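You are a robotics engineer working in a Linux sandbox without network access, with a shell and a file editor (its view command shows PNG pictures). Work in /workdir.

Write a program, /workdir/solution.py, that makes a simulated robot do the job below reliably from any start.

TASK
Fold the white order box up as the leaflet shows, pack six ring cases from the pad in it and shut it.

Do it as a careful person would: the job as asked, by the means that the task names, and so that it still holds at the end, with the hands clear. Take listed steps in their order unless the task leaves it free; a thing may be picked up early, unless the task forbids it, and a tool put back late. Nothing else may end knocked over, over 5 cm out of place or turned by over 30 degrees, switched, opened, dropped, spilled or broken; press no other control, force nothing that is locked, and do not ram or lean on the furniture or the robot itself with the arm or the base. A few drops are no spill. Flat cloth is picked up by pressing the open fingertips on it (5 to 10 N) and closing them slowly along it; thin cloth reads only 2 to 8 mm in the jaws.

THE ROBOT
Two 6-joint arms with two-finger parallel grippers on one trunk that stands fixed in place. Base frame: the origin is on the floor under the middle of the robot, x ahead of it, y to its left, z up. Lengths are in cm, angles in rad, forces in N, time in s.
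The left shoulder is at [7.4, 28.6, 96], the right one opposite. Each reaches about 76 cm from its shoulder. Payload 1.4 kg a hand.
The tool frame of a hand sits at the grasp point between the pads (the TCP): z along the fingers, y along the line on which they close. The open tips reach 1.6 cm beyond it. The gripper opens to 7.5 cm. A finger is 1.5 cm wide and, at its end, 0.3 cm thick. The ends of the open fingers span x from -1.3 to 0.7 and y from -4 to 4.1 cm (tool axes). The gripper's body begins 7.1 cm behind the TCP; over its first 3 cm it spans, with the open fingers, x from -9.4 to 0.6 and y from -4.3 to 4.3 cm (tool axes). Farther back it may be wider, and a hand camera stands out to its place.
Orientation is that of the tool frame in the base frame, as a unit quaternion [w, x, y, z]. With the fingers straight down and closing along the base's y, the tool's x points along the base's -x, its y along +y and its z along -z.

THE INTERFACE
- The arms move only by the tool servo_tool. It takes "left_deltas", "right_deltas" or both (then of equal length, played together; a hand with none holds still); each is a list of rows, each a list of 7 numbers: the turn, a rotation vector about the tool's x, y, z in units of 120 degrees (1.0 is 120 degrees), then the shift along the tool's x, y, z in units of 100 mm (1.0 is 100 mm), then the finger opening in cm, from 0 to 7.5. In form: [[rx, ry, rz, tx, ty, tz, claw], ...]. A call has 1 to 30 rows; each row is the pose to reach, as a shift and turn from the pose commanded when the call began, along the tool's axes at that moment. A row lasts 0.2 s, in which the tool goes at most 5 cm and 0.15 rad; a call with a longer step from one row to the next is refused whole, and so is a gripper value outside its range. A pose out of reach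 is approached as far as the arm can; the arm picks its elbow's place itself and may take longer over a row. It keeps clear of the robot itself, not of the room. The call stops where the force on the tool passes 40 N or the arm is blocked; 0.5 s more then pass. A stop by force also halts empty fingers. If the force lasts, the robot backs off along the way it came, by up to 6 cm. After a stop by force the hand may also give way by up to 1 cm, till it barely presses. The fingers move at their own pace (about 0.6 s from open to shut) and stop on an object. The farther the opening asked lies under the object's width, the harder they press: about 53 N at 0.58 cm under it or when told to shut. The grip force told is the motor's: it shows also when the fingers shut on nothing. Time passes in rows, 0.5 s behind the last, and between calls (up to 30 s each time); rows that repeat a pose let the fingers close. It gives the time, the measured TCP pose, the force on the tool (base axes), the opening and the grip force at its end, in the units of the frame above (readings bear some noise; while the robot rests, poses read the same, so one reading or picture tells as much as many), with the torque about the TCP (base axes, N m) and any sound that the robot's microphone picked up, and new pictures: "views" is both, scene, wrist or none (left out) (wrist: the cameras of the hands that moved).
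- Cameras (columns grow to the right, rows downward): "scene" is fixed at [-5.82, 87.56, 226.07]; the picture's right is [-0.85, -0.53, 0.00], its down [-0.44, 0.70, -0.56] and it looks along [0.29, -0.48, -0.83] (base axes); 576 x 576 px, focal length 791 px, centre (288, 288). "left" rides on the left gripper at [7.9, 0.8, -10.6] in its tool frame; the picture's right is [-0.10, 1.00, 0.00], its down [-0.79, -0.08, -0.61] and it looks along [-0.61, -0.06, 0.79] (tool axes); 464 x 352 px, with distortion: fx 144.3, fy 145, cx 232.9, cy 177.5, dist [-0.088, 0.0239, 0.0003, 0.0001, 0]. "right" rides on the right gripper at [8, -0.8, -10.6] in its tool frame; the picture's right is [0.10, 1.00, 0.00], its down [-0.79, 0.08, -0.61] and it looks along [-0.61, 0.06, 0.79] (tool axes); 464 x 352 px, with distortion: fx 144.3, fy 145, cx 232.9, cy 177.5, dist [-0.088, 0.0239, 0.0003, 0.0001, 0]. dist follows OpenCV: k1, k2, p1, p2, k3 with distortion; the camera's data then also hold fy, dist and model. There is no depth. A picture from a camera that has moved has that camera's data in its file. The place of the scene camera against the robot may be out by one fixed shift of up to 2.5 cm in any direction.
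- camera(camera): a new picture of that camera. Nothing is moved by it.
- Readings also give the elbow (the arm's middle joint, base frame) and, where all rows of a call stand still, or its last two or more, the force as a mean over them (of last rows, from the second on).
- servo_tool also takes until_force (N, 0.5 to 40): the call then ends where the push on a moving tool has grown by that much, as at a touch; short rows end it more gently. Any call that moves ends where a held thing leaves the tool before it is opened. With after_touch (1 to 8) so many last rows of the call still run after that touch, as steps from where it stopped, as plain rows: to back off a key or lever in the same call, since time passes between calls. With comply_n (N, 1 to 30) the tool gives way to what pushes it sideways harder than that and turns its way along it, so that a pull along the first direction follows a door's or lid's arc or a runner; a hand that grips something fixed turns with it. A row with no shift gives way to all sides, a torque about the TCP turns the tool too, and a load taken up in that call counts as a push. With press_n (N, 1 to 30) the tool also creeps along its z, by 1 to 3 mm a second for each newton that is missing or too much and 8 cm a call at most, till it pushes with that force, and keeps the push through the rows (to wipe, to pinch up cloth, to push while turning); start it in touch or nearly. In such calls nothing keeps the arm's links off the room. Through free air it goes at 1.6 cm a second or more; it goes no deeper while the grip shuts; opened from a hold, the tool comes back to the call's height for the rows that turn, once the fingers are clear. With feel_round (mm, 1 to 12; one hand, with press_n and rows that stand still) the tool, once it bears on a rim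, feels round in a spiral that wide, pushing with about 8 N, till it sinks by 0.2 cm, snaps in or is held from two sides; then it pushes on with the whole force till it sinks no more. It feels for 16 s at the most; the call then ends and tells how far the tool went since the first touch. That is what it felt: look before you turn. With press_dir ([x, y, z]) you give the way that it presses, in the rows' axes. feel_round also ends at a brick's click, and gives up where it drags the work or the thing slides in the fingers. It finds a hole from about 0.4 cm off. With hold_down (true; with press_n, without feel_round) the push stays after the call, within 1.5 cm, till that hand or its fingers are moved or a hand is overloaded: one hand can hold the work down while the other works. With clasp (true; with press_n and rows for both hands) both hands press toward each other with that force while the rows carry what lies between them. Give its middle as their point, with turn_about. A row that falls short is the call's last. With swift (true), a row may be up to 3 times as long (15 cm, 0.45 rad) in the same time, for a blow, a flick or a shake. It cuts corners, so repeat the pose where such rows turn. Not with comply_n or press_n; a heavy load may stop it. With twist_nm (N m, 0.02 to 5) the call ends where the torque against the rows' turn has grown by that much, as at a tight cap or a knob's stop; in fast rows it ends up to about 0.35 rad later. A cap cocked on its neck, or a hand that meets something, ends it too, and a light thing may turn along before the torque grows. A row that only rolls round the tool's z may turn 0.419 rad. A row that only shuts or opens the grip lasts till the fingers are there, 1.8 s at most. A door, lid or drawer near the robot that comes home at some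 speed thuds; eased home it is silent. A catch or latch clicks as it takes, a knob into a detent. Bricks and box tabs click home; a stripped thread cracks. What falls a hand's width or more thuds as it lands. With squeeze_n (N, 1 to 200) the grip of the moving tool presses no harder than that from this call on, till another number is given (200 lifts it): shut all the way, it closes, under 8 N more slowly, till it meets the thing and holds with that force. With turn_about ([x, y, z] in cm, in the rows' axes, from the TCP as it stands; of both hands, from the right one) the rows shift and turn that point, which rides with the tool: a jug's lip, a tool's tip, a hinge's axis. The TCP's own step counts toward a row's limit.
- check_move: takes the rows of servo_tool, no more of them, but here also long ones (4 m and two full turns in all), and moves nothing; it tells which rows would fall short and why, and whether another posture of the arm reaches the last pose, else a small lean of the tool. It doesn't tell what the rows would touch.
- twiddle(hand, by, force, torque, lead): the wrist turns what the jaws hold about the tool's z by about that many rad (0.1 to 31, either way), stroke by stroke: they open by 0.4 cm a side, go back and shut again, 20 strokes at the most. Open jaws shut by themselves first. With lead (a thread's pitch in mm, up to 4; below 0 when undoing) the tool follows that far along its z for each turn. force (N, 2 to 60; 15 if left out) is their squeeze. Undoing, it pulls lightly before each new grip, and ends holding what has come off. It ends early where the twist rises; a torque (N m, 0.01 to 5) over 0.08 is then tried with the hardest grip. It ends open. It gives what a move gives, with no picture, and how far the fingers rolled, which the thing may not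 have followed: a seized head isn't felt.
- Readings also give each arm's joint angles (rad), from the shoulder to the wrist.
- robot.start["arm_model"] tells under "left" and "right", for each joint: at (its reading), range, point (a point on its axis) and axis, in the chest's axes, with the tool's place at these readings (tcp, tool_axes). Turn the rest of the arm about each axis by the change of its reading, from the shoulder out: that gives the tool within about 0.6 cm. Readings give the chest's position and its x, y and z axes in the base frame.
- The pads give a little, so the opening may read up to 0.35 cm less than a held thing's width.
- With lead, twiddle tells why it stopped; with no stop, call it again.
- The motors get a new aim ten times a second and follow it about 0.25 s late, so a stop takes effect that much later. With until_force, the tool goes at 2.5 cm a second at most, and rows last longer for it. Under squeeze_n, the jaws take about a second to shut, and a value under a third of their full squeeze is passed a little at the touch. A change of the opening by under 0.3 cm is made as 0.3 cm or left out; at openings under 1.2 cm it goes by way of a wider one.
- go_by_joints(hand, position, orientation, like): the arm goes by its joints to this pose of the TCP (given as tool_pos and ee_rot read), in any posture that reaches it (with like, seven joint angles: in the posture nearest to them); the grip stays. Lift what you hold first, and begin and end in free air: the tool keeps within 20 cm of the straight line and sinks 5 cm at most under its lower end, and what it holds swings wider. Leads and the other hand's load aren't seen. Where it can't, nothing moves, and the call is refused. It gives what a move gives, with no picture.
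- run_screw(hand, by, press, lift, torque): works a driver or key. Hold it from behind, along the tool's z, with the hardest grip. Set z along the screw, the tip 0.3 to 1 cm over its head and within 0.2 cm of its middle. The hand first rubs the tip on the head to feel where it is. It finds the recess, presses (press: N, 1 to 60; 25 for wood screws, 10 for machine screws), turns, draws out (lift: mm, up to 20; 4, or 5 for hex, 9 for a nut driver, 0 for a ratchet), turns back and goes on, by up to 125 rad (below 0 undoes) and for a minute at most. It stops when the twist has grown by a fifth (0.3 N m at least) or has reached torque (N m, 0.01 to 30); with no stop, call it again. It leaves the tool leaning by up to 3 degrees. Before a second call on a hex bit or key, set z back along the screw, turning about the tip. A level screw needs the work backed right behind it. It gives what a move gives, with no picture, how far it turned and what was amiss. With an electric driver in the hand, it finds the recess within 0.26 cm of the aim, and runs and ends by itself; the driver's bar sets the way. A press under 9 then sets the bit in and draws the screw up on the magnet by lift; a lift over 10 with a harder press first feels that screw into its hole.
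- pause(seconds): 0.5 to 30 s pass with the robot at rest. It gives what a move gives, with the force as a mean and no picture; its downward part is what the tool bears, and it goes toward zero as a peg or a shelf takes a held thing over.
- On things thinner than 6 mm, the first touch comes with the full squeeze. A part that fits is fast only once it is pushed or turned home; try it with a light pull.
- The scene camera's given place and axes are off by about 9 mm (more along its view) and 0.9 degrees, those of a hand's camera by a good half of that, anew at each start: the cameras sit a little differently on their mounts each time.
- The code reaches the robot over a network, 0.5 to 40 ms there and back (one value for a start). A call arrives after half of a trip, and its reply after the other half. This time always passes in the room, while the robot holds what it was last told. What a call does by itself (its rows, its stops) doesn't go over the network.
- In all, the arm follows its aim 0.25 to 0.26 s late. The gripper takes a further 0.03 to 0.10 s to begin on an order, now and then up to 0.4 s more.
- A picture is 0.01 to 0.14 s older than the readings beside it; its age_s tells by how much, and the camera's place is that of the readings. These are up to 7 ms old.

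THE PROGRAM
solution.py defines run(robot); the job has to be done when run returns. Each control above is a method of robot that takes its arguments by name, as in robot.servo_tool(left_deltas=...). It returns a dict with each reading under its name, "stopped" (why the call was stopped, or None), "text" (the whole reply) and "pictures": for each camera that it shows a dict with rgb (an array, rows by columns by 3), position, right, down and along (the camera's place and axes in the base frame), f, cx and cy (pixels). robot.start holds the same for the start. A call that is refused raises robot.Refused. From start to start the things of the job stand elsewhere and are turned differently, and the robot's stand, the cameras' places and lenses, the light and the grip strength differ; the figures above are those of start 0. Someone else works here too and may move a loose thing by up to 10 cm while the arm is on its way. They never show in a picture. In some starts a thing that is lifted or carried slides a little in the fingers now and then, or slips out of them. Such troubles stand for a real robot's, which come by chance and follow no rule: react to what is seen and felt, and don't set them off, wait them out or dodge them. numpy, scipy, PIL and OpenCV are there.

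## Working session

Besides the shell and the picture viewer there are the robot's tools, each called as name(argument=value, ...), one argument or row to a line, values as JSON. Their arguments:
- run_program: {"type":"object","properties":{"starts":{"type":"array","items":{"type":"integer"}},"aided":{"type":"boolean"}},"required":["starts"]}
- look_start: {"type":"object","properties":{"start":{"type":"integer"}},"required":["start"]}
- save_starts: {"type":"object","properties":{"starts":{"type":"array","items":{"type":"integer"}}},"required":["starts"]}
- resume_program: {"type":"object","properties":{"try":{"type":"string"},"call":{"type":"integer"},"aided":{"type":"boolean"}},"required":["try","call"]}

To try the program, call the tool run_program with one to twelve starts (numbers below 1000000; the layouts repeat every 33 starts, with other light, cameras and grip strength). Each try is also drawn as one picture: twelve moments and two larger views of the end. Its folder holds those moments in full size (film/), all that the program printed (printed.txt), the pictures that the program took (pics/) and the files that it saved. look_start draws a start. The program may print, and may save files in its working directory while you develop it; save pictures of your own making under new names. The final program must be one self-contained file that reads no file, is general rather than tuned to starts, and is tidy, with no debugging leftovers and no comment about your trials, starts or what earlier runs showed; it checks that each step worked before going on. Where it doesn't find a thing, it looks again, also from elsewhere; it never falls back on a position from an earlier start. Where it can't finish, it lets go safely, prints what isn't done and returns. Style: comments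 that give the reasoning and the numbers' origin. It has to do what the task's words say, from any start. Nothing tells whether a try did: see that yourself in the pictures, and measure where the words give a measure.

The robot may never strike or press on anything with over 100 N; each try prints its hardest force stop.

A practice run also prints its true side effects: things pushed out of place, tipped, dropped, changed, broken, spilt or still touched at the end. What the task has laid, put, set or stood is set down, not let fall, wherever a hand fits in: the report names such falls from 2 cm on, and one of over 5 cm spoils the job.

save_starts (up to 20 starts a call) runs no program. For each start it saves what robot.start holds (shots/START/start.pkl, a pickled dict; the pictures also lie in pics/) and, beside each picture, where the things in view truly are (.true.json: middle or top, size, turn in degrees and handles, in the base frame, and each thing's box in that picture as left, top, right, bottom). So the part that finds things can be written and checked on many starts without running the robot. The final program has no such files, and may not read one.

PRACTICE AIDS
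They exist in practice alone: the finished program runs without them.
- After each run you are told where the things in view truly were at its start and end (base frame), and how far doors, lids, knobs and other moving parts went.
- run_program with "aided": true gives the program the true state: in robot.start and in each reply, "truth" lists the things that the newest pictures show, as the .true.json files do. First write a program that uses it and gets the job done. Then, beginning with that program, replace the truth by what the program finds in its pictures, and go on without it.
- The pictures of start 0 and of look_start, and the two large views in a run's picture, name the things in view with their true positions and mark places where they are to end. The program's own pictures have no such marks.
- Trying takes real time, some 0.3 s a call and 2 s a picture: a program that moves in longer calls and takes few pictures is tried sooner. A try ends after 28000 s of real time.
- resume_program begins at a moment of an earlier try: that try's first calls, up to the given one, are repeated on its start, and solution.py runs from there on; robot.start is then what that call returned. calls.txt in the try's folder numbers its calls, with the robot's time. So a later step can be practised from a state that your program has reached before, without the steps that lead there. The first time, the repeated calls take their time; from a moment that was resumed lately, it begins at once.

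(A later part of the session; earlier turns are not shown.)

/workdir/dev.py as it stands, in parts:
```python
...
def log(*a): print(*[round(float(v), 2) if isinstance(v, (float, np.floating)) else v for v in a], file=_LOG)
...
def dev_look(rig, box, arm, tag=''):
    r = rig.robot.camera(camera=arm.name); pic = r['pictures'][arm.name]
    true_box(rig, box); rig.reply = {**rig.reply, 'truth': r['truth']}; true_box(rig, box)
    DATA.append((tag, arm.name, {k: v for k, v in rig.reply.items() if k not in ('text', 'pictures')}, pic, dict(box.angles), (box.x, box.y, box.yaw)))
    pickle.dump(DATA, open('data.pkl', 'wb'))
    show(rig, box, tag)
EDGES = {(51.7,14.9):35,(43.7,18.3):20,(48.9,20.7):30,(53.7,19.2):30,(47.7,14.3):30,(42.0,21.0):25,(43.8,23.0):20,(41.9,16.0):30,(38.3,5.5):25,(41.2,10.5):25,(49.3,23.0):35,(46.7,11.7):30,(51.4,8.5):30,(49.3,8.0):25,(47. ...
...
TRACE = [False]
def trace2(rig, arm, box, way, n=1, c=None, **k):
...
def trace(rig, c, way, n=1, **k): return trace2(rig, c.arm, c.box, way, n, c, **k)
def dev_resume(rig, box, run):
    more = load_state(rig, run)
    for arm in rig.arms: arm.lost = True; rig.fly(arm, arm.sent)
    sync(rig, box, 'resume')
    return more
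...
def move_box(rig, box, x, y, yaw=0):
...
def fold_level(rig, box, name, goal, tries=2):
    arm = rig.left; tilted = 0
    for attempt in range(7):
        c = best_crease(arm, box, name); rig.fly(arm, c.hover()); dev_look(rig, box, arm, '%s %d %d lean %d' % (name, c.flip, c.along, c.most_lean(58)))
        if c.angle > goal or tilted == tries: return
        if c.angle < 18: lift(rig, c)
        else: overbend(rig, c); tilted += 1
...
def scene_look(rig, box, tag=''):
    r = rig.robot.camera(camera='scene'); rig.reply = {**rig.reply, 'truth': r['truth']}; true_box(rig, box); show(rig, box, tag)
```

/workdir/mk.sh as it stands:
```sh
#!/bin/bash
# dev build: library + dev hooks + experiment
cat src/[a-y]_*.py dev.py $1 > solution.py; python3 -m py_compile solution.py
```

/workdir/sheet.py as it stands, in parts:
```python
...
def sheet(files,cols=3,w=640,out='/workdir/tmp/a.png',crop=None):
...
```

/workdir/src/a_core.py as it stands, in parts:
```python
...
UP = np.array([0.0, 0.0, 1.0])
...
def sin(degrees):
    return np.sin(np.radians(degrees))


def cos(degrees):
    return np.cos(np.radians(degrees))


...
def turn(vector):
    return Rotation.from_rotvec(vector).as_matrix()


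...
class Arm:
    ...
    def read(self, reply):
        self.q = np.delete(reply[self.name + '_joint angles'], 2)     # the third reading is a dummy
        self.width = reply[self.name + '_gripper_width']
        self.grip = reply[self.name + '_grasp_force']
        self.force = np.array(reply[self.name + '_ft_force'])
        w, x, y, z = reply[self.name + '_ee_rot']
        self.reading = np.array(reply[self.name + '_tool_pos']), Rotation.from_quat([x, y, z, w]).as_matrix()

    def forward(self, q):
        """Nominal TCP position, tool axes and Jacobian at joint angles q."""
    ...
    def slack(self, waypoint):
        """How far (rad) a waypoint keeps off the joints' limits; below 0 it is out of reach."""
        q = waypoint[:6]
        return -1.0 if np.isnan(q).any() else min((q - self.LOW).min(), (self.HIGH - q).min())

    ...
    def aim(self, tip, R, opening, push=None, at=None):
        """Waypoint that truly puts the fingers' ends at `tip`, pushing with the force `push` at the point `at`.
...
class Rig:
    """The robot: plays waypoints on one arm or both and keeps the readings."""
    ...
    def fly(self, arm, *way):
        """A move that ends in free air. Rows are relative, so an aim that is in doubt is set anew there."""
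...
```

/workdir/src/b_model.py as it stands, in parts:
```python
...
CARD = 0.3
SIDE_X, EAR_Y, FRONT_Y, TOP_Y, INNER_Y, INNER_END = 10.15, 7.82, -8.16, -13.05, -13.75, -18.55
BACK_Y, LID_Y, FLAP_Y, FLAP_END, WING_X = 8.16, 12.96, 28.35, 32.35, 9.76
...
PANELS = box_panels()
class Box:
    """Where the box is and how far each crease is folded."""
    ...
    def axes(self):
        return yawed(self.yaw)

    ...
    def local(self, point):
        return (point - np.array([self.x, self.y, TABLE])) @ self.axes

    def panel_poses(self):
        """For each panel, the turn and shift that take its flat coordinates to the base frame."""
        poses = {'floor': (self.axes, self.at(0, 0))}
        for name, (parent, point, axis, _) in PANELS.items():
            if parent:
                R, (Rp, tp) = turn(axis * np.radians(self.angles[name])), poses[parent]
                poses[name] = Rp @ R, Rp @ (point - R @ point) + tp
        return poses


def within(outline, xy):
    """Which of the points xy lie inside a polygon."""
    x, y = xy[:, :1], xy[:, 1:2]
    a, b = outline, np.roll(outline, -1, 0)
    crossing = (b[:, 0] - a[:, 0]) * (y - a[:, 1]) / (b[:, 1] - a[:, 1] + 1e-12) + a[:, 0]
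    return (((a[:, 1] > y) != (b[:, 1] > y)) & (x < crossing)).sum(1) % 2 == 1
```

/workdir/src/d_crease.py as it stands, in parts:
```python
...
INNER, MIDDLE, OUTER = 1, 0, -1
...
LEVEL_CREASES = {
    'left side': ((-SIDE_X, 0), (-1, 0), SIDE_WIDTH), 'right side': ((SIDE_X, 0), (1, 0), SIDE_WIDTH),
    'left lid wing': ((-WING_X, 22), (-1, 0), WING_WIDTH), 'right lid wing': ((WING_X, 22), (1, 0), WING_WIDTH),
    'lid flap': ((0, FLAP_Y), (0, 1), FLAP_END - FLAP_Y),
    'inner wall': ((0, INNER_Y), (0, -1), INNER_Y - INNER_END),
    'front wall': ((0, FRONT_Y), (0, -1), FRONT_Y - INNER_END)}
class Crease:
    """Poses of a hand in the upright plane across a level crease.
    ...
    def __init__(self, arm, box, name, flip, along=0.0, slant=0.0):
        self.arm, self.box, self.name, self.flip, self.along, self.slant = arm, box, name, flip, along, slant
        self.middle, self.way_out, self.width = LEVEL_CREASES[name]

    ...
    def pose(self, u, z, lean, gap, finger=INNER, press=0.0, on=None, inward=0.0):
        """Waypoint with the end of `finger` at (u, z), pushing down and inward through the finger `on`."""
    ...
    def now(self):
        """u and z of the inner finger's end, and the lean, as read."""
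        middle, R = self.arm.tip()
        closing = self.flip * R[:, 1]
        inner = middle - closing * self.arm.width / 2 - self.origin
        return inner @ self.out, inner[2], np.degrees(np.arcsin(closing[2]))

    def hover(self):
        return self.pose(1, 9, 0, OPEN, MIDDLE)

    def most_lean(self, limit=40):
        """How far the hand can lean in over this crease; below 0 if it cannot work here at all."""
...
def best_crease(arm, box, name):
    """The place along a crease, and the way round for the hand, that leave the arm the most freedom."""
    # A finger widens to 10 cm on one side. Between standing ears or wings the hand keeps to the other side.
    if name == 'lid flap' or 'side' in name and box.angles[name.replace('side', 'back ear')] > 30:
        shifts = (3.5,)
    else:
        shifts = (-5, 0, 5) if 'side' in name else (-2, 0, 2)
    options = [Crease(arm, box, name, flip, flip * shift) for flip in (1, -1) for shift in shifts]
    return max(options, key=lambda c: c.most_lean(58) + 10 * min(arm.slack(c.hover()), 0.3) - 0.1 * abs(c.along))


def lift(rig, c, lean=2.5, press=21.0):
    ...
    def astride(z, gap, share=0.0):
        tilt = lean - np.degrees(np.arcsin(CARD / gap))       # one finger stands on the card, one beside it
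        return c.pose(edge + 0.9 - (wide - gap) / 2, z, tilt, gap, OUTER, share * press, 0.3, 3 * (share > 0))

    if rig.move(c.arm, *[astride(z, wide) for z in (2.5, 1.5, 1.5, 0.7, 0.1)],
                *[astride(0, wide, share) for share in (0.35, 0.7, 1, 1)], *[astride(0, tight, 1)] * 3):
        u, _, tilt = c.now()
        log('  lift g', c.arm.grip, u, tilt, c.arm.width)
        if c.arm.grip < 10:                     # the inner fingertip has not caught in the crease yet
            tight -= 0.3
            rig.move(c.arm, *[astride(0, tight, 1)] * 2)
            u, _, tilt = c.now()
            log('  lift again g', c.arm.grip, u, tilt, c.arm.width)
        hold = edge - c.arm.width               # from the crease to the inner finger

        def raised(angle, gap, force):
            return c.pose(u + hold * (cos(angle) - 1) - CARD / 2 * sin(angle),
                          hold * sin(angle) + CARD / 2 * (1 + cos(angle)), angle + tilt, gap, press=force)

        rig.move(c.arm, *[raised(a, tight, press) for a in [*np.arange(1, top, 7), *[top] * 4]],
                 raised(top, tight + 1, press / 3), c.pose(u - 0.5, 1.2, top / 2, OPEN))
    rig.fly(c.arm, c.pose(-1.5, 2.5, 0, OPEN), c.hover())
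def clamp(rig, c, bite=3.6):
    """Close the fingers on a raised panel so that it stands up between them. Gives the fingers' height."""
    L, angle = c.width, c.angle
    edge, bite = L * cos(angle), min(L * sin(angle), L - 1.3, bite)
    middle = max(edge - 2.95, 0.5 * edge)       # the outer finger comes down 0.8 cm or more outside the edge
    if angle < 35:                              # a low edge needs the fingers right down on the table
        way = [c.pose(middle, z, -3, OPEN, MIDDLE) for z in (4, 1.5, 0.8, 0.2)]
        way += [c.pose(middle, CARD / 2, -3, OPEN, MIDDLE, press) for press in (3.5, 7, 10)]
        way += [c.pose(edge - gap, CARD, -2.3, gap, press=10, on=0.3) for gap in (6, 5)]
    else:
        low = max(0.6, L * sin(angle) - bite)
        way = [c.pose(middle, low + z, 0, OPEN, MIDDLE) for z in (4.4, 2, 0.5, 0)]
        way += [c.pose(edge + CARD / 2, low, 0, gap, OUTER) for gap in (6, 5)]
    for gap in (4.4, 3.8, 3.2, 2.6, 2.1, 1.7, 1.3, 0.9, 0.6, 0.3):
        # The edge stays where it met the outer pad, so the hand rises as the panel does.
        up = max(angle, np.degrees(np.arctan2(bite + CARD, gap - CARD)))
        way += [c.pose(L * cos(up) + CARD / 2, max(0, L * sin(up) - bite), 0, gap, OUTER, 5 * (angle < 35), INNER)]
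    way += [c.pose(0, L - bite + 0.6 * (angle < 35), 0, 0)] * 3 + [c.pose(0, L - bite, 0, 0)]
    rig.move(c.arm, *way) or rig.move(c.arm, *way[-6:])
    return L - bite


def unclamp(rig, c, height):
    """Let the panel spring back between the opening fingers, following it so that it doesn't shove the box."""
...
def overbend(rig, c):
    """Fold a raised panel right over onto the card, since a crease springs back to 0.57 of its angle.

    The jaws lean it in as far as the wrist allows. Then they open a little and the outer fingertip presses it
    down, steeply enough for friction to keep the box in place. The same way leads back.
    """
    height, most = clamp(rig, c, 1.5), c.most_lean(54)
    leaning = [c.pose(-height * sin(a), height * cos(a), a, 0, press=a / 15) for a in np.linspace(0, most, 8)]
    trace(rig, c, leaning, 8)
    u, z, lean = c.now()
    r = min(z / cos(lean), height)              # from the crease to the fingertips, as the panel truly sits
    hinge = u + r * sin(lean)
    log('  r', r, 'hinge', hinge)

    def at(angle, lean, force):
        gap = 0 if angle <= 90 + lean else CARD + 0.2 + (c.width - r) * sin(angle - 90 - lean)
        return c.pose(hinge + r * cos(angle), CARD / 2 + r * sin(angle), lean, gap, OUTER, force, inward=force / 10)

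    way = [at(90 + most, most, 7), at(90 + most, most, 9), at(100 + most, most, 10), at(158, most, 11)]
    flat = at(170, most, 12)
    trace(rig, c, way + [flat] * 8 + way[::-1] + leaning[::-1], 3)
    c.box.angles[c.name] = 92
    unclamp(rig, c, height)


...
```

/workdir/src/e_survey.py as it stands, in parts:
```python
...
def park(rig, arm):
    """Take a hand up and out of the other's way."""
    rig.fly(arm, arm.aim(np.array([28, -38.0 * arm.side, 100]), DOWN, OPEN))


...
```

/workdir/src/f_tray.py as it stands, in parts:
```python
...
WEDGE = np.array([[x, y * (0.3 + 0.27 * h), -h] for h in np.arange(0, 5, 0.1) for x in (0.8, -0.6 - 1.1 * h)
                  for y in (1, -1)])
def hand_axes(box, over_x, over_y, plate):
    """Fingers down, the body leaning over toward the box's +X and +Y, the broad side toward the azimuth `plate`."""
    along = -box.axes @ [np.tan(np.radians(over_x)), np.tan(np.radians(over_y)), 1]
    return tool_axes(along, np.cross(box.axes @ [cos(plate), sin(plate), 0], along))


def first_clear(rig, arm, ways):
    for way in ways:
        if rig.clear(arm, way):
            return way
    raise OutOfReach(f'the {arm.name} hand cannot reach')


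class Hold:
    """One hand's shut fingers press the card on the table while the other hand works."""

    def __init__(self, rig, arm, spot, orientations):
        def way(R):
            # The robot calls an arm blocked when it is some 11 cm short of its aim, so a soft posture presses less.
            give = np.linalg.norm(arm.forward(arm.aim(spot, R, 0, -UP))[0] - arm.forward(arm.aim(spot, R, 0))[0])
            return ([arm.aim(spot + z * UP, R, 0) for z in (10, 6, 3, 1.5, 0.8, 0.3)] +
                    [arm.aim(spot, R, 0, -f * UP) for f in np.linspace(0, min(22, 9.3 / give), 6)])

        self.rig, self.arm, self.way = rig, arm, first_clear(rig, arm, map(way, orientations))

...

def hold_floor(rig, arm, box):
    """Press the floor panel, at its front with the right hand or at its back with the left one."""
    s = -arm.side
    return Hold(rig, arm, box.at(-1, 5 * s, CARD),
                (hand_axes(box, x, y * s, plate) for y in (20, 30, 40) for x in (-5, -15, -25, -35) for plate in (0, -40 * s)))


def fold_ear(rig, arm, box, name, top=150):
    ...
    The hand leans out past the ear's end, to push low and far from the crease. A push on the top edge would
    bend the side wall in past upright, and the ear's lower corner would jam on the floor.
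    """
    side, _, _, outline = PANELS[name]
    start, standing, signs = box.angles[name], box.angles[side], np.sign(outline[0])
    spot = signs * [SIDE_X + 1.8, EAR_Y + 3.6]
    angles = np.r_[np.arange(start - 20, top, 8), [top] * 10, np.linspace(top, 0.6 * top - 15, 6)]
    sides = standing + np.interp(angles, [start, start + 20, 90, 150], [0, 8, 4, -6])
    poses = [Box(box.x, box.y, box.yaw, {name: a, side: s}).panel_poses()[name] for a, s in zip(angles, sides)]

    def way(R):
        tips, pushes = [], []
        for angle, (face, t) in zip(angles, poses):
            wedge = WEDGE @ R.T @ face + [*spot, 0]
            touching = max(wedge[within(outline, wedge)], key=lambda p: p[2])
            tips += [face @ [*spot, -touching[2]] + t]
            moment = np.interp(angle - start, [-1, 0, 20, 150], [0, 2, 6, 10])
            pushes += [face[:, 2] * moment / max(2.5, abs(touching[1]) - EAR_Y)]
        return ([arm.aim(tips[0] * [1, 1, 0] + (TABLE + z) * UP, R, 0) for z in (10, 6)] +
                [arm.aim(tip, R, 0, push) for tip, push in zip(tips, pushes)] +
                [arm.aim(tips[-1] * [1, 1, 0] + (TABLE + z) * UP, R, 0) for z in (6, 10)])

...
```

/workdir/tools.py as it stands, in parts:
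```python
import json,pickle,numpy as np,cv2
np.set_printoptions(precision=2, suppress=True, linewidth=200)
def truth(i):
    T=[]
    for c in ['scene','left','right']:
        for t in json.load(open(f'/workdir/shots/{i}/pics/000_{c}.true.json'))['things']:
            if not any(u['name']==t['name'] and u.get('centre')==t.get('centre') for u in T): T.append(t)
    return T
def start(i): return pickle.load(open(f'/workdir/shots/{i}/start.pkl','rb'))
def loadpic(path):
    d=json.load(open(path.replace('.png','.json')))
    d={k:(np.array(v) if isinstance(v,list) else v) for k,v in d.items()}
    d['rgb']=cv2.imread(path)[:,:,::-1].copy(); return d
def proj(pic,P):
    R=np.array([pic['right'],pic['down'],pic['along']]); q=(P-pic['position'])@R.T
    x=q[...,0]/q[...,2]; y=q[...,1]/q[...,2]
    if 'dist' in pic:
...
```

```bash
cd /workdir
python3 - <<'E'
s=open('src/d_crease.py').read()
a=s.index("        if c.arm.grip < 10:  ")
b=s.index("        hold = edge - c.arm.width")
s=s[:a]+s[b:]
s=s.replace("    L, angle = c.width, c.angle\n","    L, angle = c.width, min(c.angle, 90)\n")
s=s.replace("height, most = clamp(rig, c, 1.5), c.most_lean(54)","height, most = clamp(rig, c, 1.5 if 'side' in c.name else 1.2), c.most_lean(54)")
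s=s.replace('''    options = [Crease(arm, box, name, flip, flip * shift) for flip in (1, -1) for shift in shifts]
''','''    flips = (int(np.sign(LEVEL_CREASES[name][0][0])),) if 'wing' in name else (1, -1)     # away from the flap
    options = [Crease(arm, box, name, flip, flip * shift) for flip in flips for shift in shifts]
''')
open('src/d_crease.py','w').write(s)
s=open('src/f_tray.py').read()
s=s.replace('''def first_clear(''','''def touch_from_behind(box, name, spot, R):
    """Where the shut fingers' end is when they touch a panel's outside at `spot` or at its rim.

    Also gives the place of the touch, in the flat blank, and the panel's normal.
    """
    face, t = box.panel_poses()[name]
    wedge = WEDGE @ R.T @ face + [*spot, 0]
    touching = max(wedge[within(PANELS[name][3], wedge)], key=lambda p: p[2])
    return face @ [*spot, -touching[2]] + t, touching, face[:, 2]


def first_clear(''')
s=s.replace('''    poses = [Box(box.x, box.y, box.yaw, {name: a, side: s}).panel_poses()[name] for a, s in zip(angles, sides)]
''','')
s=s.replace('''        for angle, (face, t) in zip(angles, poses):
            wedge = WEDGE @ R.T @ face + [*spot, 0]
            touching = max(wedge[within(outline, wedge)], key=lambda p: p[2])
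            tips += [face @ [*spot, -touching[2]] + t]
            moment = np.interp(angle - start, [-1, 0, 20, 150], [0, 2, 6, 10])
            pushes += [face[:, 2] * moment / max(2.5, abs(touching[1]) - EAR_Y)]
''','''        for angle, upright in zip(angles, sides):
            tip, touching, normal = touch_from_behind(box.folded({name: angle, side: upright}), name, spot, R)
            moment = np.interp(angle - start, [-1, 0, 20, 150], [0, 2, 6, 10])
            tips += [tip]
            pushes += [normal * moment / max(2.5, abs(touching[1]) - EAR_Y)]
''')
s=s.replace('''def hold_floor(rig, arm, box):
    """Press the floor panel, at its front with the right hand or at its back with the left one."""
    s = -arm.side
    return Hold(rig, arm, box.at(-1, 5 * s, CARD),''','''def hold_floor(rig, arm, box, off_middle=5):
    """Press the floor panel, at its front with the right hand or at its back with the left one."""
    s = -arm.side
    return Hold(rig, arm, box.at(-1, off_middle * s, CARD),''')
s=s.replace("def __init__(self, rig, arm, spot, orientations):","def __init__(self, rig, arm, spot, orientations, way_of_push=-UP):")
s=s.replace("arm.forward(arm.aim(spot, R, 0, -UP))","arm.forward(arm.aim(spot, R, 0, way_of_push))").replace("[arm.aim(spot, R, 0, -f * UP) for f in np.linspace(0, min(22","[arm.aim(spot, R, 0, f * way_of_push) for f in np.linspace(0, min(22")
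open('src/f_tray.py','w').write(s)
s=open('src/b_model.py').read()
s=s.replace('''    def panel_poses(self):''','''    def folded(self, angles):
        """The same box with some creases at other angles."""
        return Box(self.x, self.y, self.yaw, self.angles | angles)

    def panel_poses(self):''')
open('src/b_model.py','w').write(s)
E
cat > src/g_lid.py <<'E'


# ----------------------------------------------------------------------------------------------- lid

def roll_onto(rig, arm, box, wing):
    """Start a flat wing: take the lid by its flap and roll the whole box over onto the wing, which stays on the table."""
    s = np.sign(LEVEL_CREASES[wing][0][0])
    pivot = box.at(s * WING_X, 22)

    def rolled(c, angle):
        tip, R = arm.tip(c.pose(0, c.width - 2.8, 0, 0))
        roll = turn(s * np.radians(angle) * box.axes[:, 1])
        return arm.aim(pivot + roll @ (tip - pivot), roll @ R, 0, -min(6, angle / 2) * UP, box.at(s * 12, 25))

    def most(c):
        if min(map(arm.slack, (c.hover(), c.pose(0, 1, 0, 0)))) < 0.05:
            return -1
        return next((a - 5 for a in range(5, 56, 5) if arm.slack(rolled(c, a)) < 0.05), 55)

    # The broad side of the fingers points away from the other wing, which may be standing already.
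    c = max((Crease(arm, box, 'lid flap', flip, -s * 3, slant) for slant in (0, 10, -10, 20, -20, 30, -30) for flip in (1, -1)),
            key=most)
    log('roll', c.flip, c.slant, most(c))
    rig.fly(arm, c.hover())
    height = clamp(rig, c, 2.8)
    way = [rolled(c, angle) for angle in np.linspace(0, most(c), 10)]
    trace(rig, c, way + [way[-1]] * 6 + way[::-1], 4)
    unclamp(rig, c, height)


def flatten_flap(rig, arm, box):
    """Press the standing flap right down on the lid. It then rests past square, and so finds its way into the box."""
    c = best_crease(arm, box, 'lid flap')

    def at(angle, force):
        return c.pose(3 * cos(angle) + 0.45 * sin(angle), 0.15 + 3 * sin(angle) - 0.2 * cos(angle),
                      np.interp(angle, [90, 180], [-20, -5]), 0, MIDDLE, -force * cos(angle), inward=force * sin(angle))

    rig.fly(arm, c.pose(3, 9, -20, 0))
    way = [at(angle, np.interp(angle, [c.angle, 155, 180], [0, 6, 9])) for angle in np.linspace(c.angle - 30, 180, 14)]
    trace(rig, c, [c.pose(3, 4, -20, 0)] + way + [at(180, 14)] * 12 + way[::-2], 4)
    rig.fly(arm, c.pose(3, 9, -20, 0))


def start_lid(rig, arm, box):
    """Take the lid by its flap and lift its end off the table."""
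    c = best_crease(arm, box, 'lid flap')
    rig.fly(arm, c.hover())
    height, way = clamp(rig, c, 2.5), []
    for angle in np.linspace(0, 65, 10):
        R, t = box.folded({'back wall': 0.7 * angle, 'lid': 0.3 * angle}).panel_poses()['lid']
        hinge, lean = R @ [0, FLAP_Y, CARD / 2] + t - c.origin, min(angle, c.most_lean(45))
        way += [c.pose(hinge @ c.out - height * sin(lean), hinge[2] + height * cos(lean), lean, 0, press=-angle / 60)]
    trace(rig, c, way + [way[-1]] * 6 + way[:3:-1], 4)
    u, z, lean = c.now()
    rig.fly(arm, c.pose(u, z, lean, 4, MIDDLE), c.pose(u - 1, z + 4, lean / 2, 4, MIDDLE), c.pose(u + 6, z + 4, 0, 4, MIDDLE))


def on_lid(arm, box, back, lid, d, lean=45, push=0.0, off=0.0):
    """Waypoint with the shut fingers on the lid's outside, d from its crease, for these angles of the creases."""
    R = hand_axes(box, -22, lean, 0)
    tip, _, normal = touch_from_behind(box.folded({'back wall': back, 'lid': lid}), 'lid', (0, LID_Y + d), R)
    return arm.aim(tip - off * normal, R, 0, push * normal)


def behind_lid(arm, box, Y, z, lean):
    return arm.aim(box.at(0, Y, z), hand_axes(box, -22, lean, 0), 0)


def stand_lid(rig, arm, box):
    """Get under the lid's end and swing it upright."""
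    back, lid = box.angles['back wall'], box.angles['lid']
    below = on_lid(arm, box, back, lid, 13, off=0.7)
    _, Y, z = box.local(arm.tip(below)[0])
    z = max(z, 0.7)
    rig.fly(arm, behind_lid(arm, box, Y + 6, max(z + 3, 12), 25))
    way = [behind_lid(arm, box, Y + 4.5, z + 0.5, 45), behind_lid(arm, box, Y, z, 45)]
    way += [on_lid(arm, box, b, l, 13, push=0.8) for b, l in np.linspace([back, lid], [max(back, 58), max(lid, 20)], 8)[1:]]
    trace2(rig, arm, box, way + [on_lid(arm, box, b, l, d, push=push) for b, l, d, push in
                                 ((66, 22, 11.5, 1), (75, 22, 10, 1.2), (84, 22, 8, 1.5))], 3)


def raise_back(rig, arm, box):
    """Crease the back wall by pushing it against the ears. Lid and wall then rest nearly upright."""
    stand_lid(rig, arm, box)
    way = [on_lid(arm, box, 90, l, d, push=push) for l, d, push in ((25, 6, 2), (25, 4, 2.5), *[(25, 3, 3.5)] * 8)]
    trace2(rig, arm, box, way, 3)
    rig.fly(arm, *[behind_lid(arm, box, *place) for place in ((10, 7, 45), (15, 7, 45), (20, 7, 45), (26, 10, 35), (29, 16, 20))])


def hold_front(rig, arm, box):
    """Press on the front wall's top, leaning out of the lid's way. A push toward the back keeps the box from tipping."""
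    return Hold(rig, arm, box.at(-2, FRONT_Y + 0.2, 5.2),
                (hand_axes(box, x, -35, plate) for x in (0, -10, -20, -30) for plate in (-30, 0)), 0.15 * box.axes[:, 1] - UP)


def shut_lid(rig, arm, box):
    """Push the lid over at its middle: that keeps the back wall up, so that the wings pass the ears."""
    stand_lid(rig, arm, box)
    way = [on_lid(arm, box, 90, lid, d, lean, push) for lid, d, lean, push in (
        (30, 8, 42, 1.6), (40, 8, 38, 1.7), (48, 8, 35, 1.8), (56, 8, 32, 1.9), (64, 8, 29, 2), (72, 8, 26, 2), (78, 8, 23, 2),
        (84, 8, 20, 3), (90, 8, 20, 4), (90, 9, 20, 7), (90, 10, 20, 10), (90, 11, 20, 15))]
    trace2(rig, arm, box, way, 1)
E
cat > exp29.py <<'E'

def run(robot):
    rig = Rig(robot); box = Box(39.2, 14.8, 1, {n: 90 for n in PANELS if 'ear' in n or 'side' in n or n in ('front wall', 'wall top', 'inner wall')}); L, R = rig.left, rig.right
    dev_resume(rig, box, '064_start11')
    tip, Rm = R.tip(); rig.fly(R, R.aim(tip * [1, 1, 0] + 86 * UP, Rm, 3)); park(rig, R)
    move_box(rig, box, 43, 14)
    fold_level(rig, box, 'lid flap', 80)
    TRACE[0] = True
    for name in ('right lid wing', 'left lid wing'):
        roll_onto(rig, L, box, name); dev_look(rig, box, L, 'rolled')
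    TRACE[0] = False
    for name in ('right lid wing', 'left lid wing'):
        fold_level(rig, box, name, 85)
    TRACE[0] = True
    with hold_floor(rig, R, box, 2):
        flatten_flap(rig, L, box); dev_look(rig, box, L, 'flat')
        start_lid(rig, L, box); dev_look(rig, box, L, 'started'); scene_look(rig, box)
        raise_back(rig, L, box); dev_look(rig, box, L, 'back up'); scene_look(rig, box)
    with hold_front(rig, R, box):
        shut_lid(rig, L, box); dev_look(rig, box, R, 'shut'); scene_look(rig, box)
    park(rig, R)
    tip, Rm = L.tip(); rig.fly(L, L.aim(tip, Rm, 0), L.aim(tip * [1, 1, 0] + 92 * UP, Rm, 0)); dev_look(rig, box, L, 'end')
    park(rig, L)
E
./mk.sh exp29.py; V=1 POSE=43,14,0,85 python3 mock.py 11 2>&1 | tail -20; grep -E '^roll |wing .* lean' tmp/mock/log.txt | cut -c1-60 | uniq -w 22
```

```text
11 calls 164 t 316.4
roll 1 30 40
roll 1 0 55
right lid wing 1 0 lean 58 t 107.7 box 43.0 14.0 0.0 ls=85 r
left lid wing -1 0 lean 44 t 174.5 box 43.0 14.0 0.0 ls=85 r
```

```bash
cd /workdir && sed -i 's/for slant in (0, 10, -10, 20, -20, 30, -30) for flip/for slant in (0, 10, -10, 20, -20, 30, -30, 37, -37) for flip/' src/g_lid.py && sed -i 's/move_box(rig, box, 43, 14)/move_box(rig, box, 42.5, 14)/' exp29.py && ./mk.sh exp29.py; V=1 POSE=42.5,14,0,85 python3 mock.py 11 2>&1 | tail -20; grep -E '^roll ' tmp/mock/log.txt
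```

```text
11 calls 164 t 317.6
roll 1 37 45
roll 1 0 55
```

resume_program(
  try="runs/068_start11",
  call=147,
  aided=true,
)

```text
start 11: the program ran to its end; ended at 517 s after 142 calls; force stops 1, the hardest at 42 N; side effects: none; picture: runs/074_start11/film.png
truly, at the start (base frame, cm): white order box middle [46.7, 11.7, 75.1], turned 11.0 degrees; ring case middle [47.0, -24.7, 76.9], turned -17.0 degrees; white order box inside top [46.6, 11.8, 75.3], turned 11.0 degrees; ring case middle [44.4, -32.8, 76.9], turned -22.0 degrees; ring case middle [49.6, -16.6, 76.9], turned -14.0 degrees; ring case middle [42.0, -14.2, 76.9], turned -21.0 degrees; ring case middle [36.8, -30.4, 76.9], turned -15.0 degrees; ring case middle [39.4, -22.3, 76.9], turned -13.0 degrees; white order box left front ear middle [36.4, -1.3, 75.1], turned to -0.0 degrees (shut 90.0, open 0.0); white order box left side middle [34.3, 9.2, 75.1], turned to 0.0 degrees (shut 90.0, open 0.0); white order box left back ear middle [32.2, 19.6, 75.1], turned to 0.0 degrees (shut 90.0, open 0.0); white order box front wall middle [48.7, 1.3, 75.1], turned to -0.0 degrees (shut 90.0, open 0.0); white order box wall top middle [49.3, -1.5, 75.1], turned to 0.0 degrees (shut 90.0, open 0.0); white order box inner wall middle [49.8, -4.2, 75.1], turned to 0.0 degrees (shut 90.0, open 0.0); pad middle [43.2, -23.5, 75.3], turned -18.0 degrees; white order box back wall middle [44.6, 22.1, 75.1], turned to -0.0 degrees (shut 90.0, open 0.0)
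truly, at the end (base frame, cm): white order box middle [43.0, 3.9, 75.1], turned 5.0 degrees; ring case middle [47.0, -24.7, 76.9], turned -17.0 degrees; white order box inside top [43.0, 4.1, 75.3], turned 5.0 degrees; ring case middle [44.4, -32.8, 76.9], turned -22.0 degrees; ring case middle [49.6, -16.6, 76.9], turned -14.0 degrees; ring case middle [42.0, -14.2, 76.9], turned -21.0 degrees; ring case middle [36.8, -30.4, 76.9], turned -15.0 degrees; ring case middle [39.4, -22.3, 76.9], turned -13.0 degrees; white order box lid flap middle [42.2, 13.3, 94.2], turned to 89.4 degrees (shut 90.0, open 0.0); white order box left lid wing middle [32.5, 12.6, 86.9], turned to 89.5 degrees (shut 90.0, open 0.0); pink mould half middle [42.5, -45.0, 75.8], turned -84.0 degrees; white order box lid middle [42.1, 15.3, 86.6], turned to 40.1 degrees (shut 90.0, open 0.0); pad middle [43.2, -23.5, 75.3], turned -18.0 degrees; white order box left back ear middle [35.0, 11.2, 77.6], turned to 89.7 degrees (shut 90.0, open 0.0); white order box right lid wing middle [52.0, 14.2, 86.9], turned to 87.3 degrees (shut 90.0, open 0.0); white order box back wall middle [42.2, 13.7, 77.0], turned to 49.7 degrees (shut 90.0, open 0.0)
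truly, parts that move: white order box left front ear turns from 90 (shut) to 0 (open) degrees: -0 at the start, -0 to 89.6 on the way, 89.6 at the end; white order box left side turns from 90 (shut) to 0 (open) degrees: 0 at the start, 0 to 89.7 on the way, 89.5 at the end; white order box left back ear turns from 90 (shut) to 0 (open) degrees: 0 at the start, 0 to 90.6 on the way, 89.7 at the end; white order box front wall turns from 90 (shut) to 0 (open) degrees: -0 at the start, -0 to 89.8 on the way, 89.4 at the end; white order box wall top turns from 90 (shut) to 0 (open) degrees: 0 at the start, 0 to 90.1 on the way, 89.5 at the end; white order box inner wall turns from 90 (shut) to 0 (open) degrees: 0 at the start, 0 to 89.7 on the way, 89.7 at the end; white order box back wall turns from 90 (shut) to 0 (open) degrees: -0 at the start, -1.1 to 90.6 on the way, 49.7 at the end; white order box right side turns from 90 (shut) to 0 (open) degrees: 89.4 at the start, 89 to 89.4 on the way, 89.2 at the end
```

```bash
cd /workdir; sed 's/?.*//; s/fw=[89][90] wt=[89][90] iw=[89][90]//; s/ls=[89][90] lfe=90 lbe=[89][90]//; s/rs=89 rfe=90 rbe=8.//' runs/074_start11/log.txt | grep -v resync | cut -c1-180
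```

```text
state from /workdir/runs/064_start11/state.pkl
resume t 287.4 box 39.2 14.8 1.0    
move by left side to 42.5 14.0 t 296.2 box 39.2 14.8 1.0    
moved t 305.8 box 42.4 13.8 0.0    
lid flap 1 3 lean 58 t 308.7 box 42.4 13.8 0.0    
  lift g 0.0 -0.03 -3.53 3.49
lid flap 1 3 lean 58 t 318.2 box 42.4 13.3 0.0    
  lift g 12.1 -0.02 -3.34 3.74
lid flap 1 3 lean 58 t 327.7 box 42.4 13.0 0.0  lf=20   
  r 2.8 hinge -0.27
lid flap 1 3 lean 58 t 344.3 box 42.4 12.7 0.0  lf=87   
roll 1 37 45
     [-0.3  2.8 -0.1] w 0.22 g 55.2 F [-1. -1.  4.] lf=90 rlw=14 mv [ 0.  -0.1] 0.0 
     [-0.2  4.7 -0.4] w 0.22 g 55.3 F [-4. -2.  5.] lf=90 rlw=34 mv [1.2 0. ] -1.0 
     [-0.1  5.5 -0.4] w 0.22 g 55.2 F [2. 1. 5.] lf=90 rlw=44 mv [2.2 0. ] -2.0 
     [-0.   5.5 -0.3] w 0.22 g 55.2 F [-1.  0.  5.] lf=90 rlw=44 mv [2.2 0. ] -2.0 
     [-0.1  4.3  0.9] w 0.22 g 54.3 F [4. 1. 7.] lf=91 rlw=30 mv [0.9 0. ] -1.0 
     [-0.   2.4  0.9] w 0.22 g 55.6 F [1. 1. 6.] lf=90 rlw=21 mv [-0.2 -0.1] 0.0 
     [-0.1  1.5  0.5] w 0.22 g 55.0 F [2. 0. 2.] lf=90 rlw=21 mv [-0.2 -0.1] -1.0 
rolled t 363.4 box 42.3 12.6 -1.0  lf=87   rlw=21 
roll 1 0 55
     [-0.2  3.2  0.2] w 0.22 g 55.2 F [2. 0. 6.] lf=90 llw=16 mv [-0.4 -0.2] 1.0 
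     [-0.1  5.6  0.2] w 0.22 g 55.2 F [ 2. -1.  9.] lf=90 llw=40 mv [-2.3 -0.2] 1.0 
     [-0.1  6.5  0.1] w 0.22 g 55.0 F [ 1. -0.  9.] lf=90 llw=51 mv [-3.6 -0.1] 1.0 
     [-0.1  6.5  0. ] w 0.22 g 55.3 F [-1. -1.  8.] lf=90 llw=51 mv [-3.6 -0.1] 1.0 
     [-0.2  5.  -0. ] w 0.22 g 55.1 F [-1. -1.  4.] lf=90 llw=33 mv [-1.8 -0.1] 1.0 
     [-0.2  2.4 -0.4] w 0.22 g 54.9 F [-2. -2.  3.] lf=89 llw=25 mv [-0.3 -0.1] 1.0 
     [ 0.   1.7 -0.1] w 0.22 g 54.6 F [-4. -0.  1.] lf=89 llw=25 mv [0.2 0.1] 0.0 
rolled t 381.9 box 42.5 12.7 -1.0  lf=87  llw=25  rlw=21 
right lid wing 1 0 lean 58 t 384.9 box 42.5 12.7 -1.0  lf=87  llw=25  rlw=21 
  r 2.94 hinge 0.09
right lid wing 1 0 lean 58 t 401.2 box 42.5 12.7 -1.0  lf=86  llw=25  rlw=88 
left lid wing -1 0 lean 44 t 403.1 box 42.5 12.7 -1.0  lf=86  llw=25  rlw=88 
  r 2.7 hinge -0.45
left lid wing -1 0 lean 44 t 419.5 box 42.7 12.9 -1.0  lf=86  llw=82  rlw=87 
  r 2.93 hinge 0.07
left lid wing -1 0 lean 44 t 435.2 box 42.9 13.0 -1.0  lf=86  llw=90  rlw=87 
     [  1.4   2.8 -20.2] w 0.0 g 42.1 F [ 3.  2. -1.]  mv [0. 0.] 0.0 
     [ -1.1   2.7 -17.3] w 0.0 g 42.2 F [2. 2. 1.] lf=115 mv [0. 0.] 0.0 
     [ -2.6   1.2 -10.4] w 0.0 g 42.5 F [1. 3. 3.] lf=160 mv [0. 0.] 0.0 
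     [-2.6  0.5 -4.8] w 0.0 g 42.7 F [ 0.  1. 17.] lf=172 mv [0. 0.] 0.0 
     [-2.7  0.5 -4.8] w 0.0 g 42.1 F [ 1.  1. 16.] lf=172 mv [0. 0.] 0.0 
     [-2.7  0.5 -4.8] w 0.0 g 42.6 F [ 1.  2. 17.] lf=172 mv [0. 0.] 0.0 
     [-2.7  0.6 -4.8] w 0.0 g 42.0 F [-1.  1. 11.] lf=172 mv [0. 0.] 0.0 
     [ -1.1   3.4 -18.8] w 0.0 g 42.5 F [-2.  0.  0.] lf=114 mv [0. 0.] 0.0 
     [  1.5   3.1 -19.7] w 0.0 g 42.7 F [-2. -1.  1.] lf=101 mv [0. 0.] 0.0 
flat t 457.1 box 42.9 13.0 -1.0  lf=101  llw=90  rlw=87 
     [-1.7  8.  21.5] w 0.22 g 55.6 F [ 4.  0. -2.] l=9 lf=90 mv [-0.1  0. ] 1.0 
     [-7.5 15.5 44.5] w 0.22 g 55.4 F [ 6. -0. -1.] l=26 lf=82 mv [-0.2  0.1] 1.0 
     [-11.4  18.4  44.4] w 0.22 g 55.1 F [ 0.  1. -3.] l=26 lf=68 mv [-0.2  0.1] 1.0 
     [-11.4  18.4  44.4] w 0.22 g 54.9 F [-1.  2. -2.] l=26 lf=68 mv [-0.2  0.1] 1.0 
     [-5.8 14.3 44. ] w 0.22 g 55.4 F [ 2. -2. -1.] l=17 lf=89 mv [-0.2  0.1] 1.0 
     [-2.8 10.6 29.4] w 0.22 g 54.9 F [-3. -0. -1.] l=11 lf=89 mv [-0.2  0.1] 1.0 
started t 472.9 box 42.7 13.1 0.0  bw=13 lf=89  llw=90  rlw=87 
 t 472.9 box 42.7 13.1 0.0  bw=13 lf=89  llw=90  rlw=87 
     [ 0.1 25.8  4.3] w 0.0 g 42.6 F [ 1.  0. -1.] l=8 mv [0. 0.] 0.0 
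     [-0.1 21.2 12.2] w 0.0 g 42.7 F [-1. -0. -1.] l=20 mv [0. 0.] 0.0 
     [ 0.1 14.2 16.6] w 0.0 g 42.4 F [ 3.  3. -0.] l=26 mv [0. 0.] 0.0 
     [-0.1  7.1 13.2] w 0.0 g 41.8 F [ 2.  2. -0.] l=24 mv [0. 0.] 0.0 
     [-0.   6.9  8.4] w 0.0 g 42.5 F [1. 1. 2.] bw=90 l=23 mv [0. 0.] 0.0 
     [-0.   6.9  8.4] w 0.0 g 42.1 F [-0.  2.  2.] bw=90 l=23 mv [0. 0.] 0.0 
     [-0.1  6.9  8.4] w 0.0 g 42.4 F [0. 3. 1.] bw=90 l=23 mv [0. 0.] 0.0 
     [-0.1  6.9  8.4] w 0.0 g 42.3 F [-1.  1.  2.] bw=90 l=23 mv [0. 0.] 0.0 
back up t 486.0 box 42.7 13.1 0.0  bw=41 lf=89  llw=90  rlw=87 
 t 486.0 box 42.7 13.1 0.0  bw=41 lf=89  llw=90  rlw=87 
     [ 0.  21.4 12.2] w 0.0 g 43.1 F [ 2.  2. -0.] l=10 mv [0. 0.] 0.0 
     [-0.1 17.8 15. ] w 0.0 g 42.5 F [ 1.  1. -0.] l=10 mv [0. 0.] 0.0 
     [ 0.  14.  16.8] w 0.0 g 42.5 F [2. 1. 0.] l=13 mv [0. 0.] 0.0 
     [ 0.1  6.7 13.1] w 0.0 g 42.3 F [-2.  1.  1.] bw=87 l=17 mv [0. 0.] 0.0 
     [-0.1  4.5 11.8] w 0.0 g 42.7 F [4. 3. 0.] bw=90 l=29 mv [0. 0.] 0.0 
     [-0.   3.5 11.2] w 0.0 g 42.2 F [2. 2. 1.] bw=90 l=38 mv [0. 0.] 0.0 
     [-0.1  2.7 10.5] w 0.0 g 42.3 F [1. 3. 1.] bw=90 l=47 mv [0. 0.] 0.0 
     [-0.1  2.   9.7] w 0.0 g 42.3 F [4. 1. 1.] bw=90 l=55 mv [0. 0.] 0.0 
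     [-0.   1.4  8.9] w 0.0 g 42.5 F [2. 2. 2.] bw=90 l=63 mv [0. 0.] 0.0 
     [-0.  1.  8.] w 0.0 g 42.1 F [-1.  3.  4.] bw=90 l=70 mv [0. 0.] 0.0 
     [0. 1. 8.] w 0.0 g 42.2 F [-4.  6. 12.] bw=90 l=70 mv [0. 0.] 0.0 
     [-0.   1.   7.9] w 0.0 g 42.2 F [-4.  8. 18.] bw=90 l=70 mv [0.1 0. ] 0.0 
     [-0.   1.   7.8] w 0.0 g 42.1 F [-6.  7. 20.] bw=90 l=70 mv [0.1 0. ] 0.0 
     [-0.1  0.9  7.6] w 0.0 g 42.9 F [-8. 12. 28.] bw=91 l=70 mv [0.1 0. ] 0.0 
     [-0.3  0.9  7.3] w 0.0 g 42.8 F [-9. 11. 30.] bw=91 l=70 mv [0.1 0. ] 0.0 
   STOP stopped in row 1 (left hand): the force on the tool passed its limit at 42 N (the readings are from after the stop); the commanded pose is now the measured one
     [0.1 1.  8.2] w 0.0 g 0.1 F [-0.  1.  2.] bw=90 l=70 mv [0.  0.2] 0.0 
shut t 507.9 box 42.7 13.3 0.0  bw=90 l=70 lf=89  llw=90  rlw=87 
 t 507.9 box 42.7 13.3 0.0  bw=90 l=70 lf=89  llw=90  rlw=87 
end t 515.0 box 43.0 4.0 4.0  bw=54 l=42 lf=89  llw=90  rlw=87 
```

View /workdir/runs/074_start11/film.png

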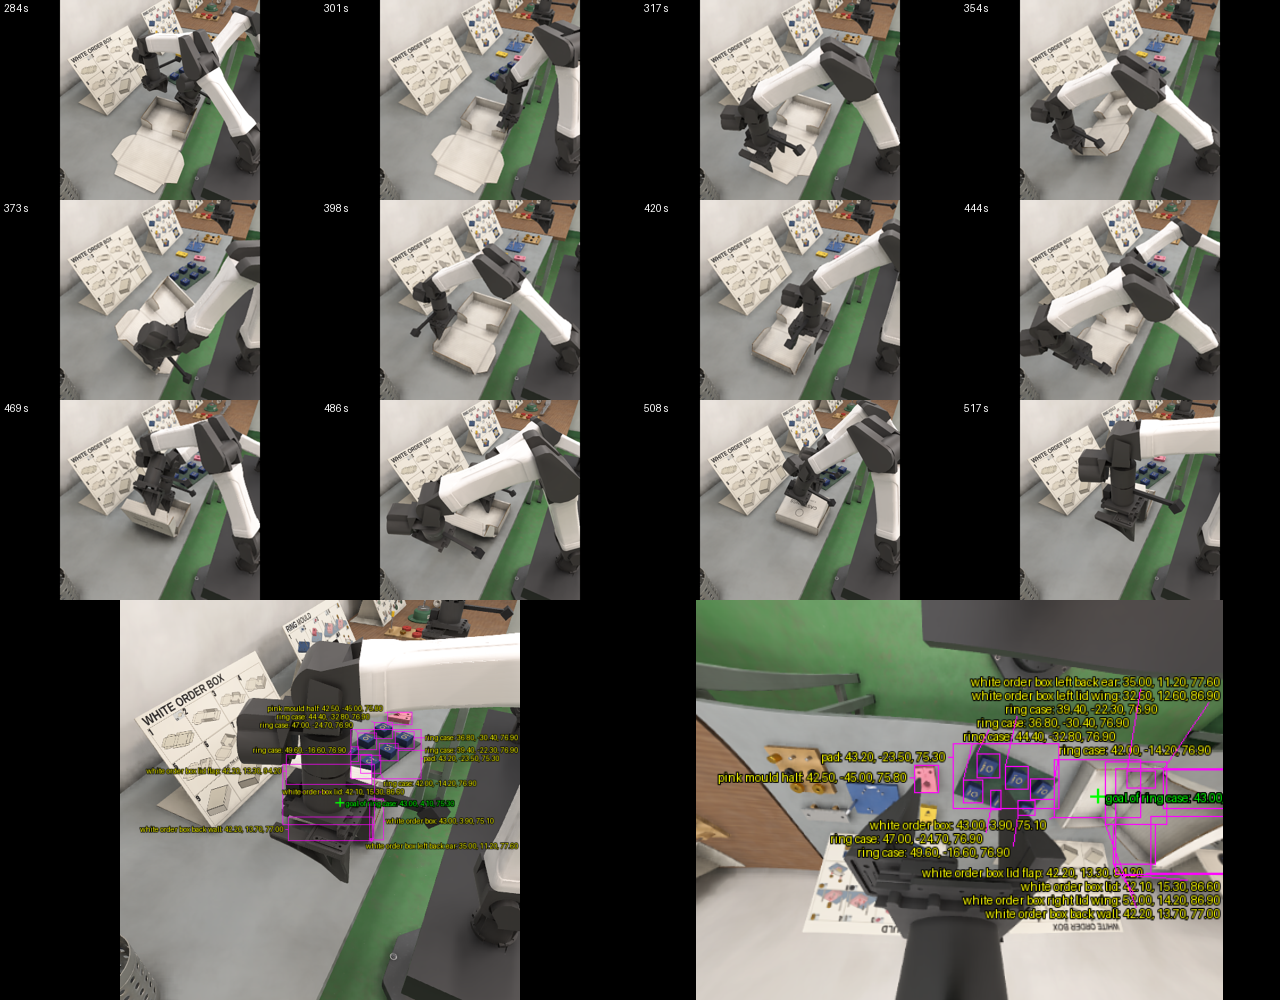

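```bash
cd /workdir && ls runs/074_start11/pics | grep png | tail -8; tail -32 runs/074_start11/calls.txt | tr '\n' ';'; python3 - <<'E'
import glob,sheet
f=sorted(glob.glob('/workdir/runs/074_start11/pics/*right.png'))[-1]; g=sorted(glob.glob('/workdir/runs/074_start11/pics/*scene.png'))[-1]
import cv2
a=cv2.imread(f); b=cv2.imread(g)[200:420,150:440]
sheet.sheet([a,b],2,700)
E
```

```text
276_left.png
287_left.png
288_scene.png
299_left.png
300_scene.png
323_right.png
324_scene.png
330_left.png
258 486.1 s camera;259 487.8 s servo_tool;260 487.8 s check_move;261 489.2 s servo_tool;262 491.9 s servo_tool;263 492.6 s servo_tool;264 494.1 s servo_tool;265 495.3 s servo_tool;266 496.4 s servo_tool;267 497.5 s servo_tool;268 498.3 s servo_tool;269 499.0 s servo_tool;270 499.7 s servo_tool;271 500.6 s servo_tool;272 501.5 s servo_tool;273 502.2 s servo_tool;274 502.9 s servo_tool;275 503.6 s servo_tool;276 504.4 s servo_tool;277 505.1 s servo_tool;278 505.8 s servo_tool;279 506.7 s servo_tool;280 507.9 s servo_tool;281 507.9 s camera;282 507.9 s camera;283 509.6 s servo_tool;284 510.4 s go_by_joints;285 513.1 s servo_tool;286 514.2 s servo_tool;287 515.0 s go_by_joints;288 515.0 s camera;289 516.9 s servo_tool;
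```

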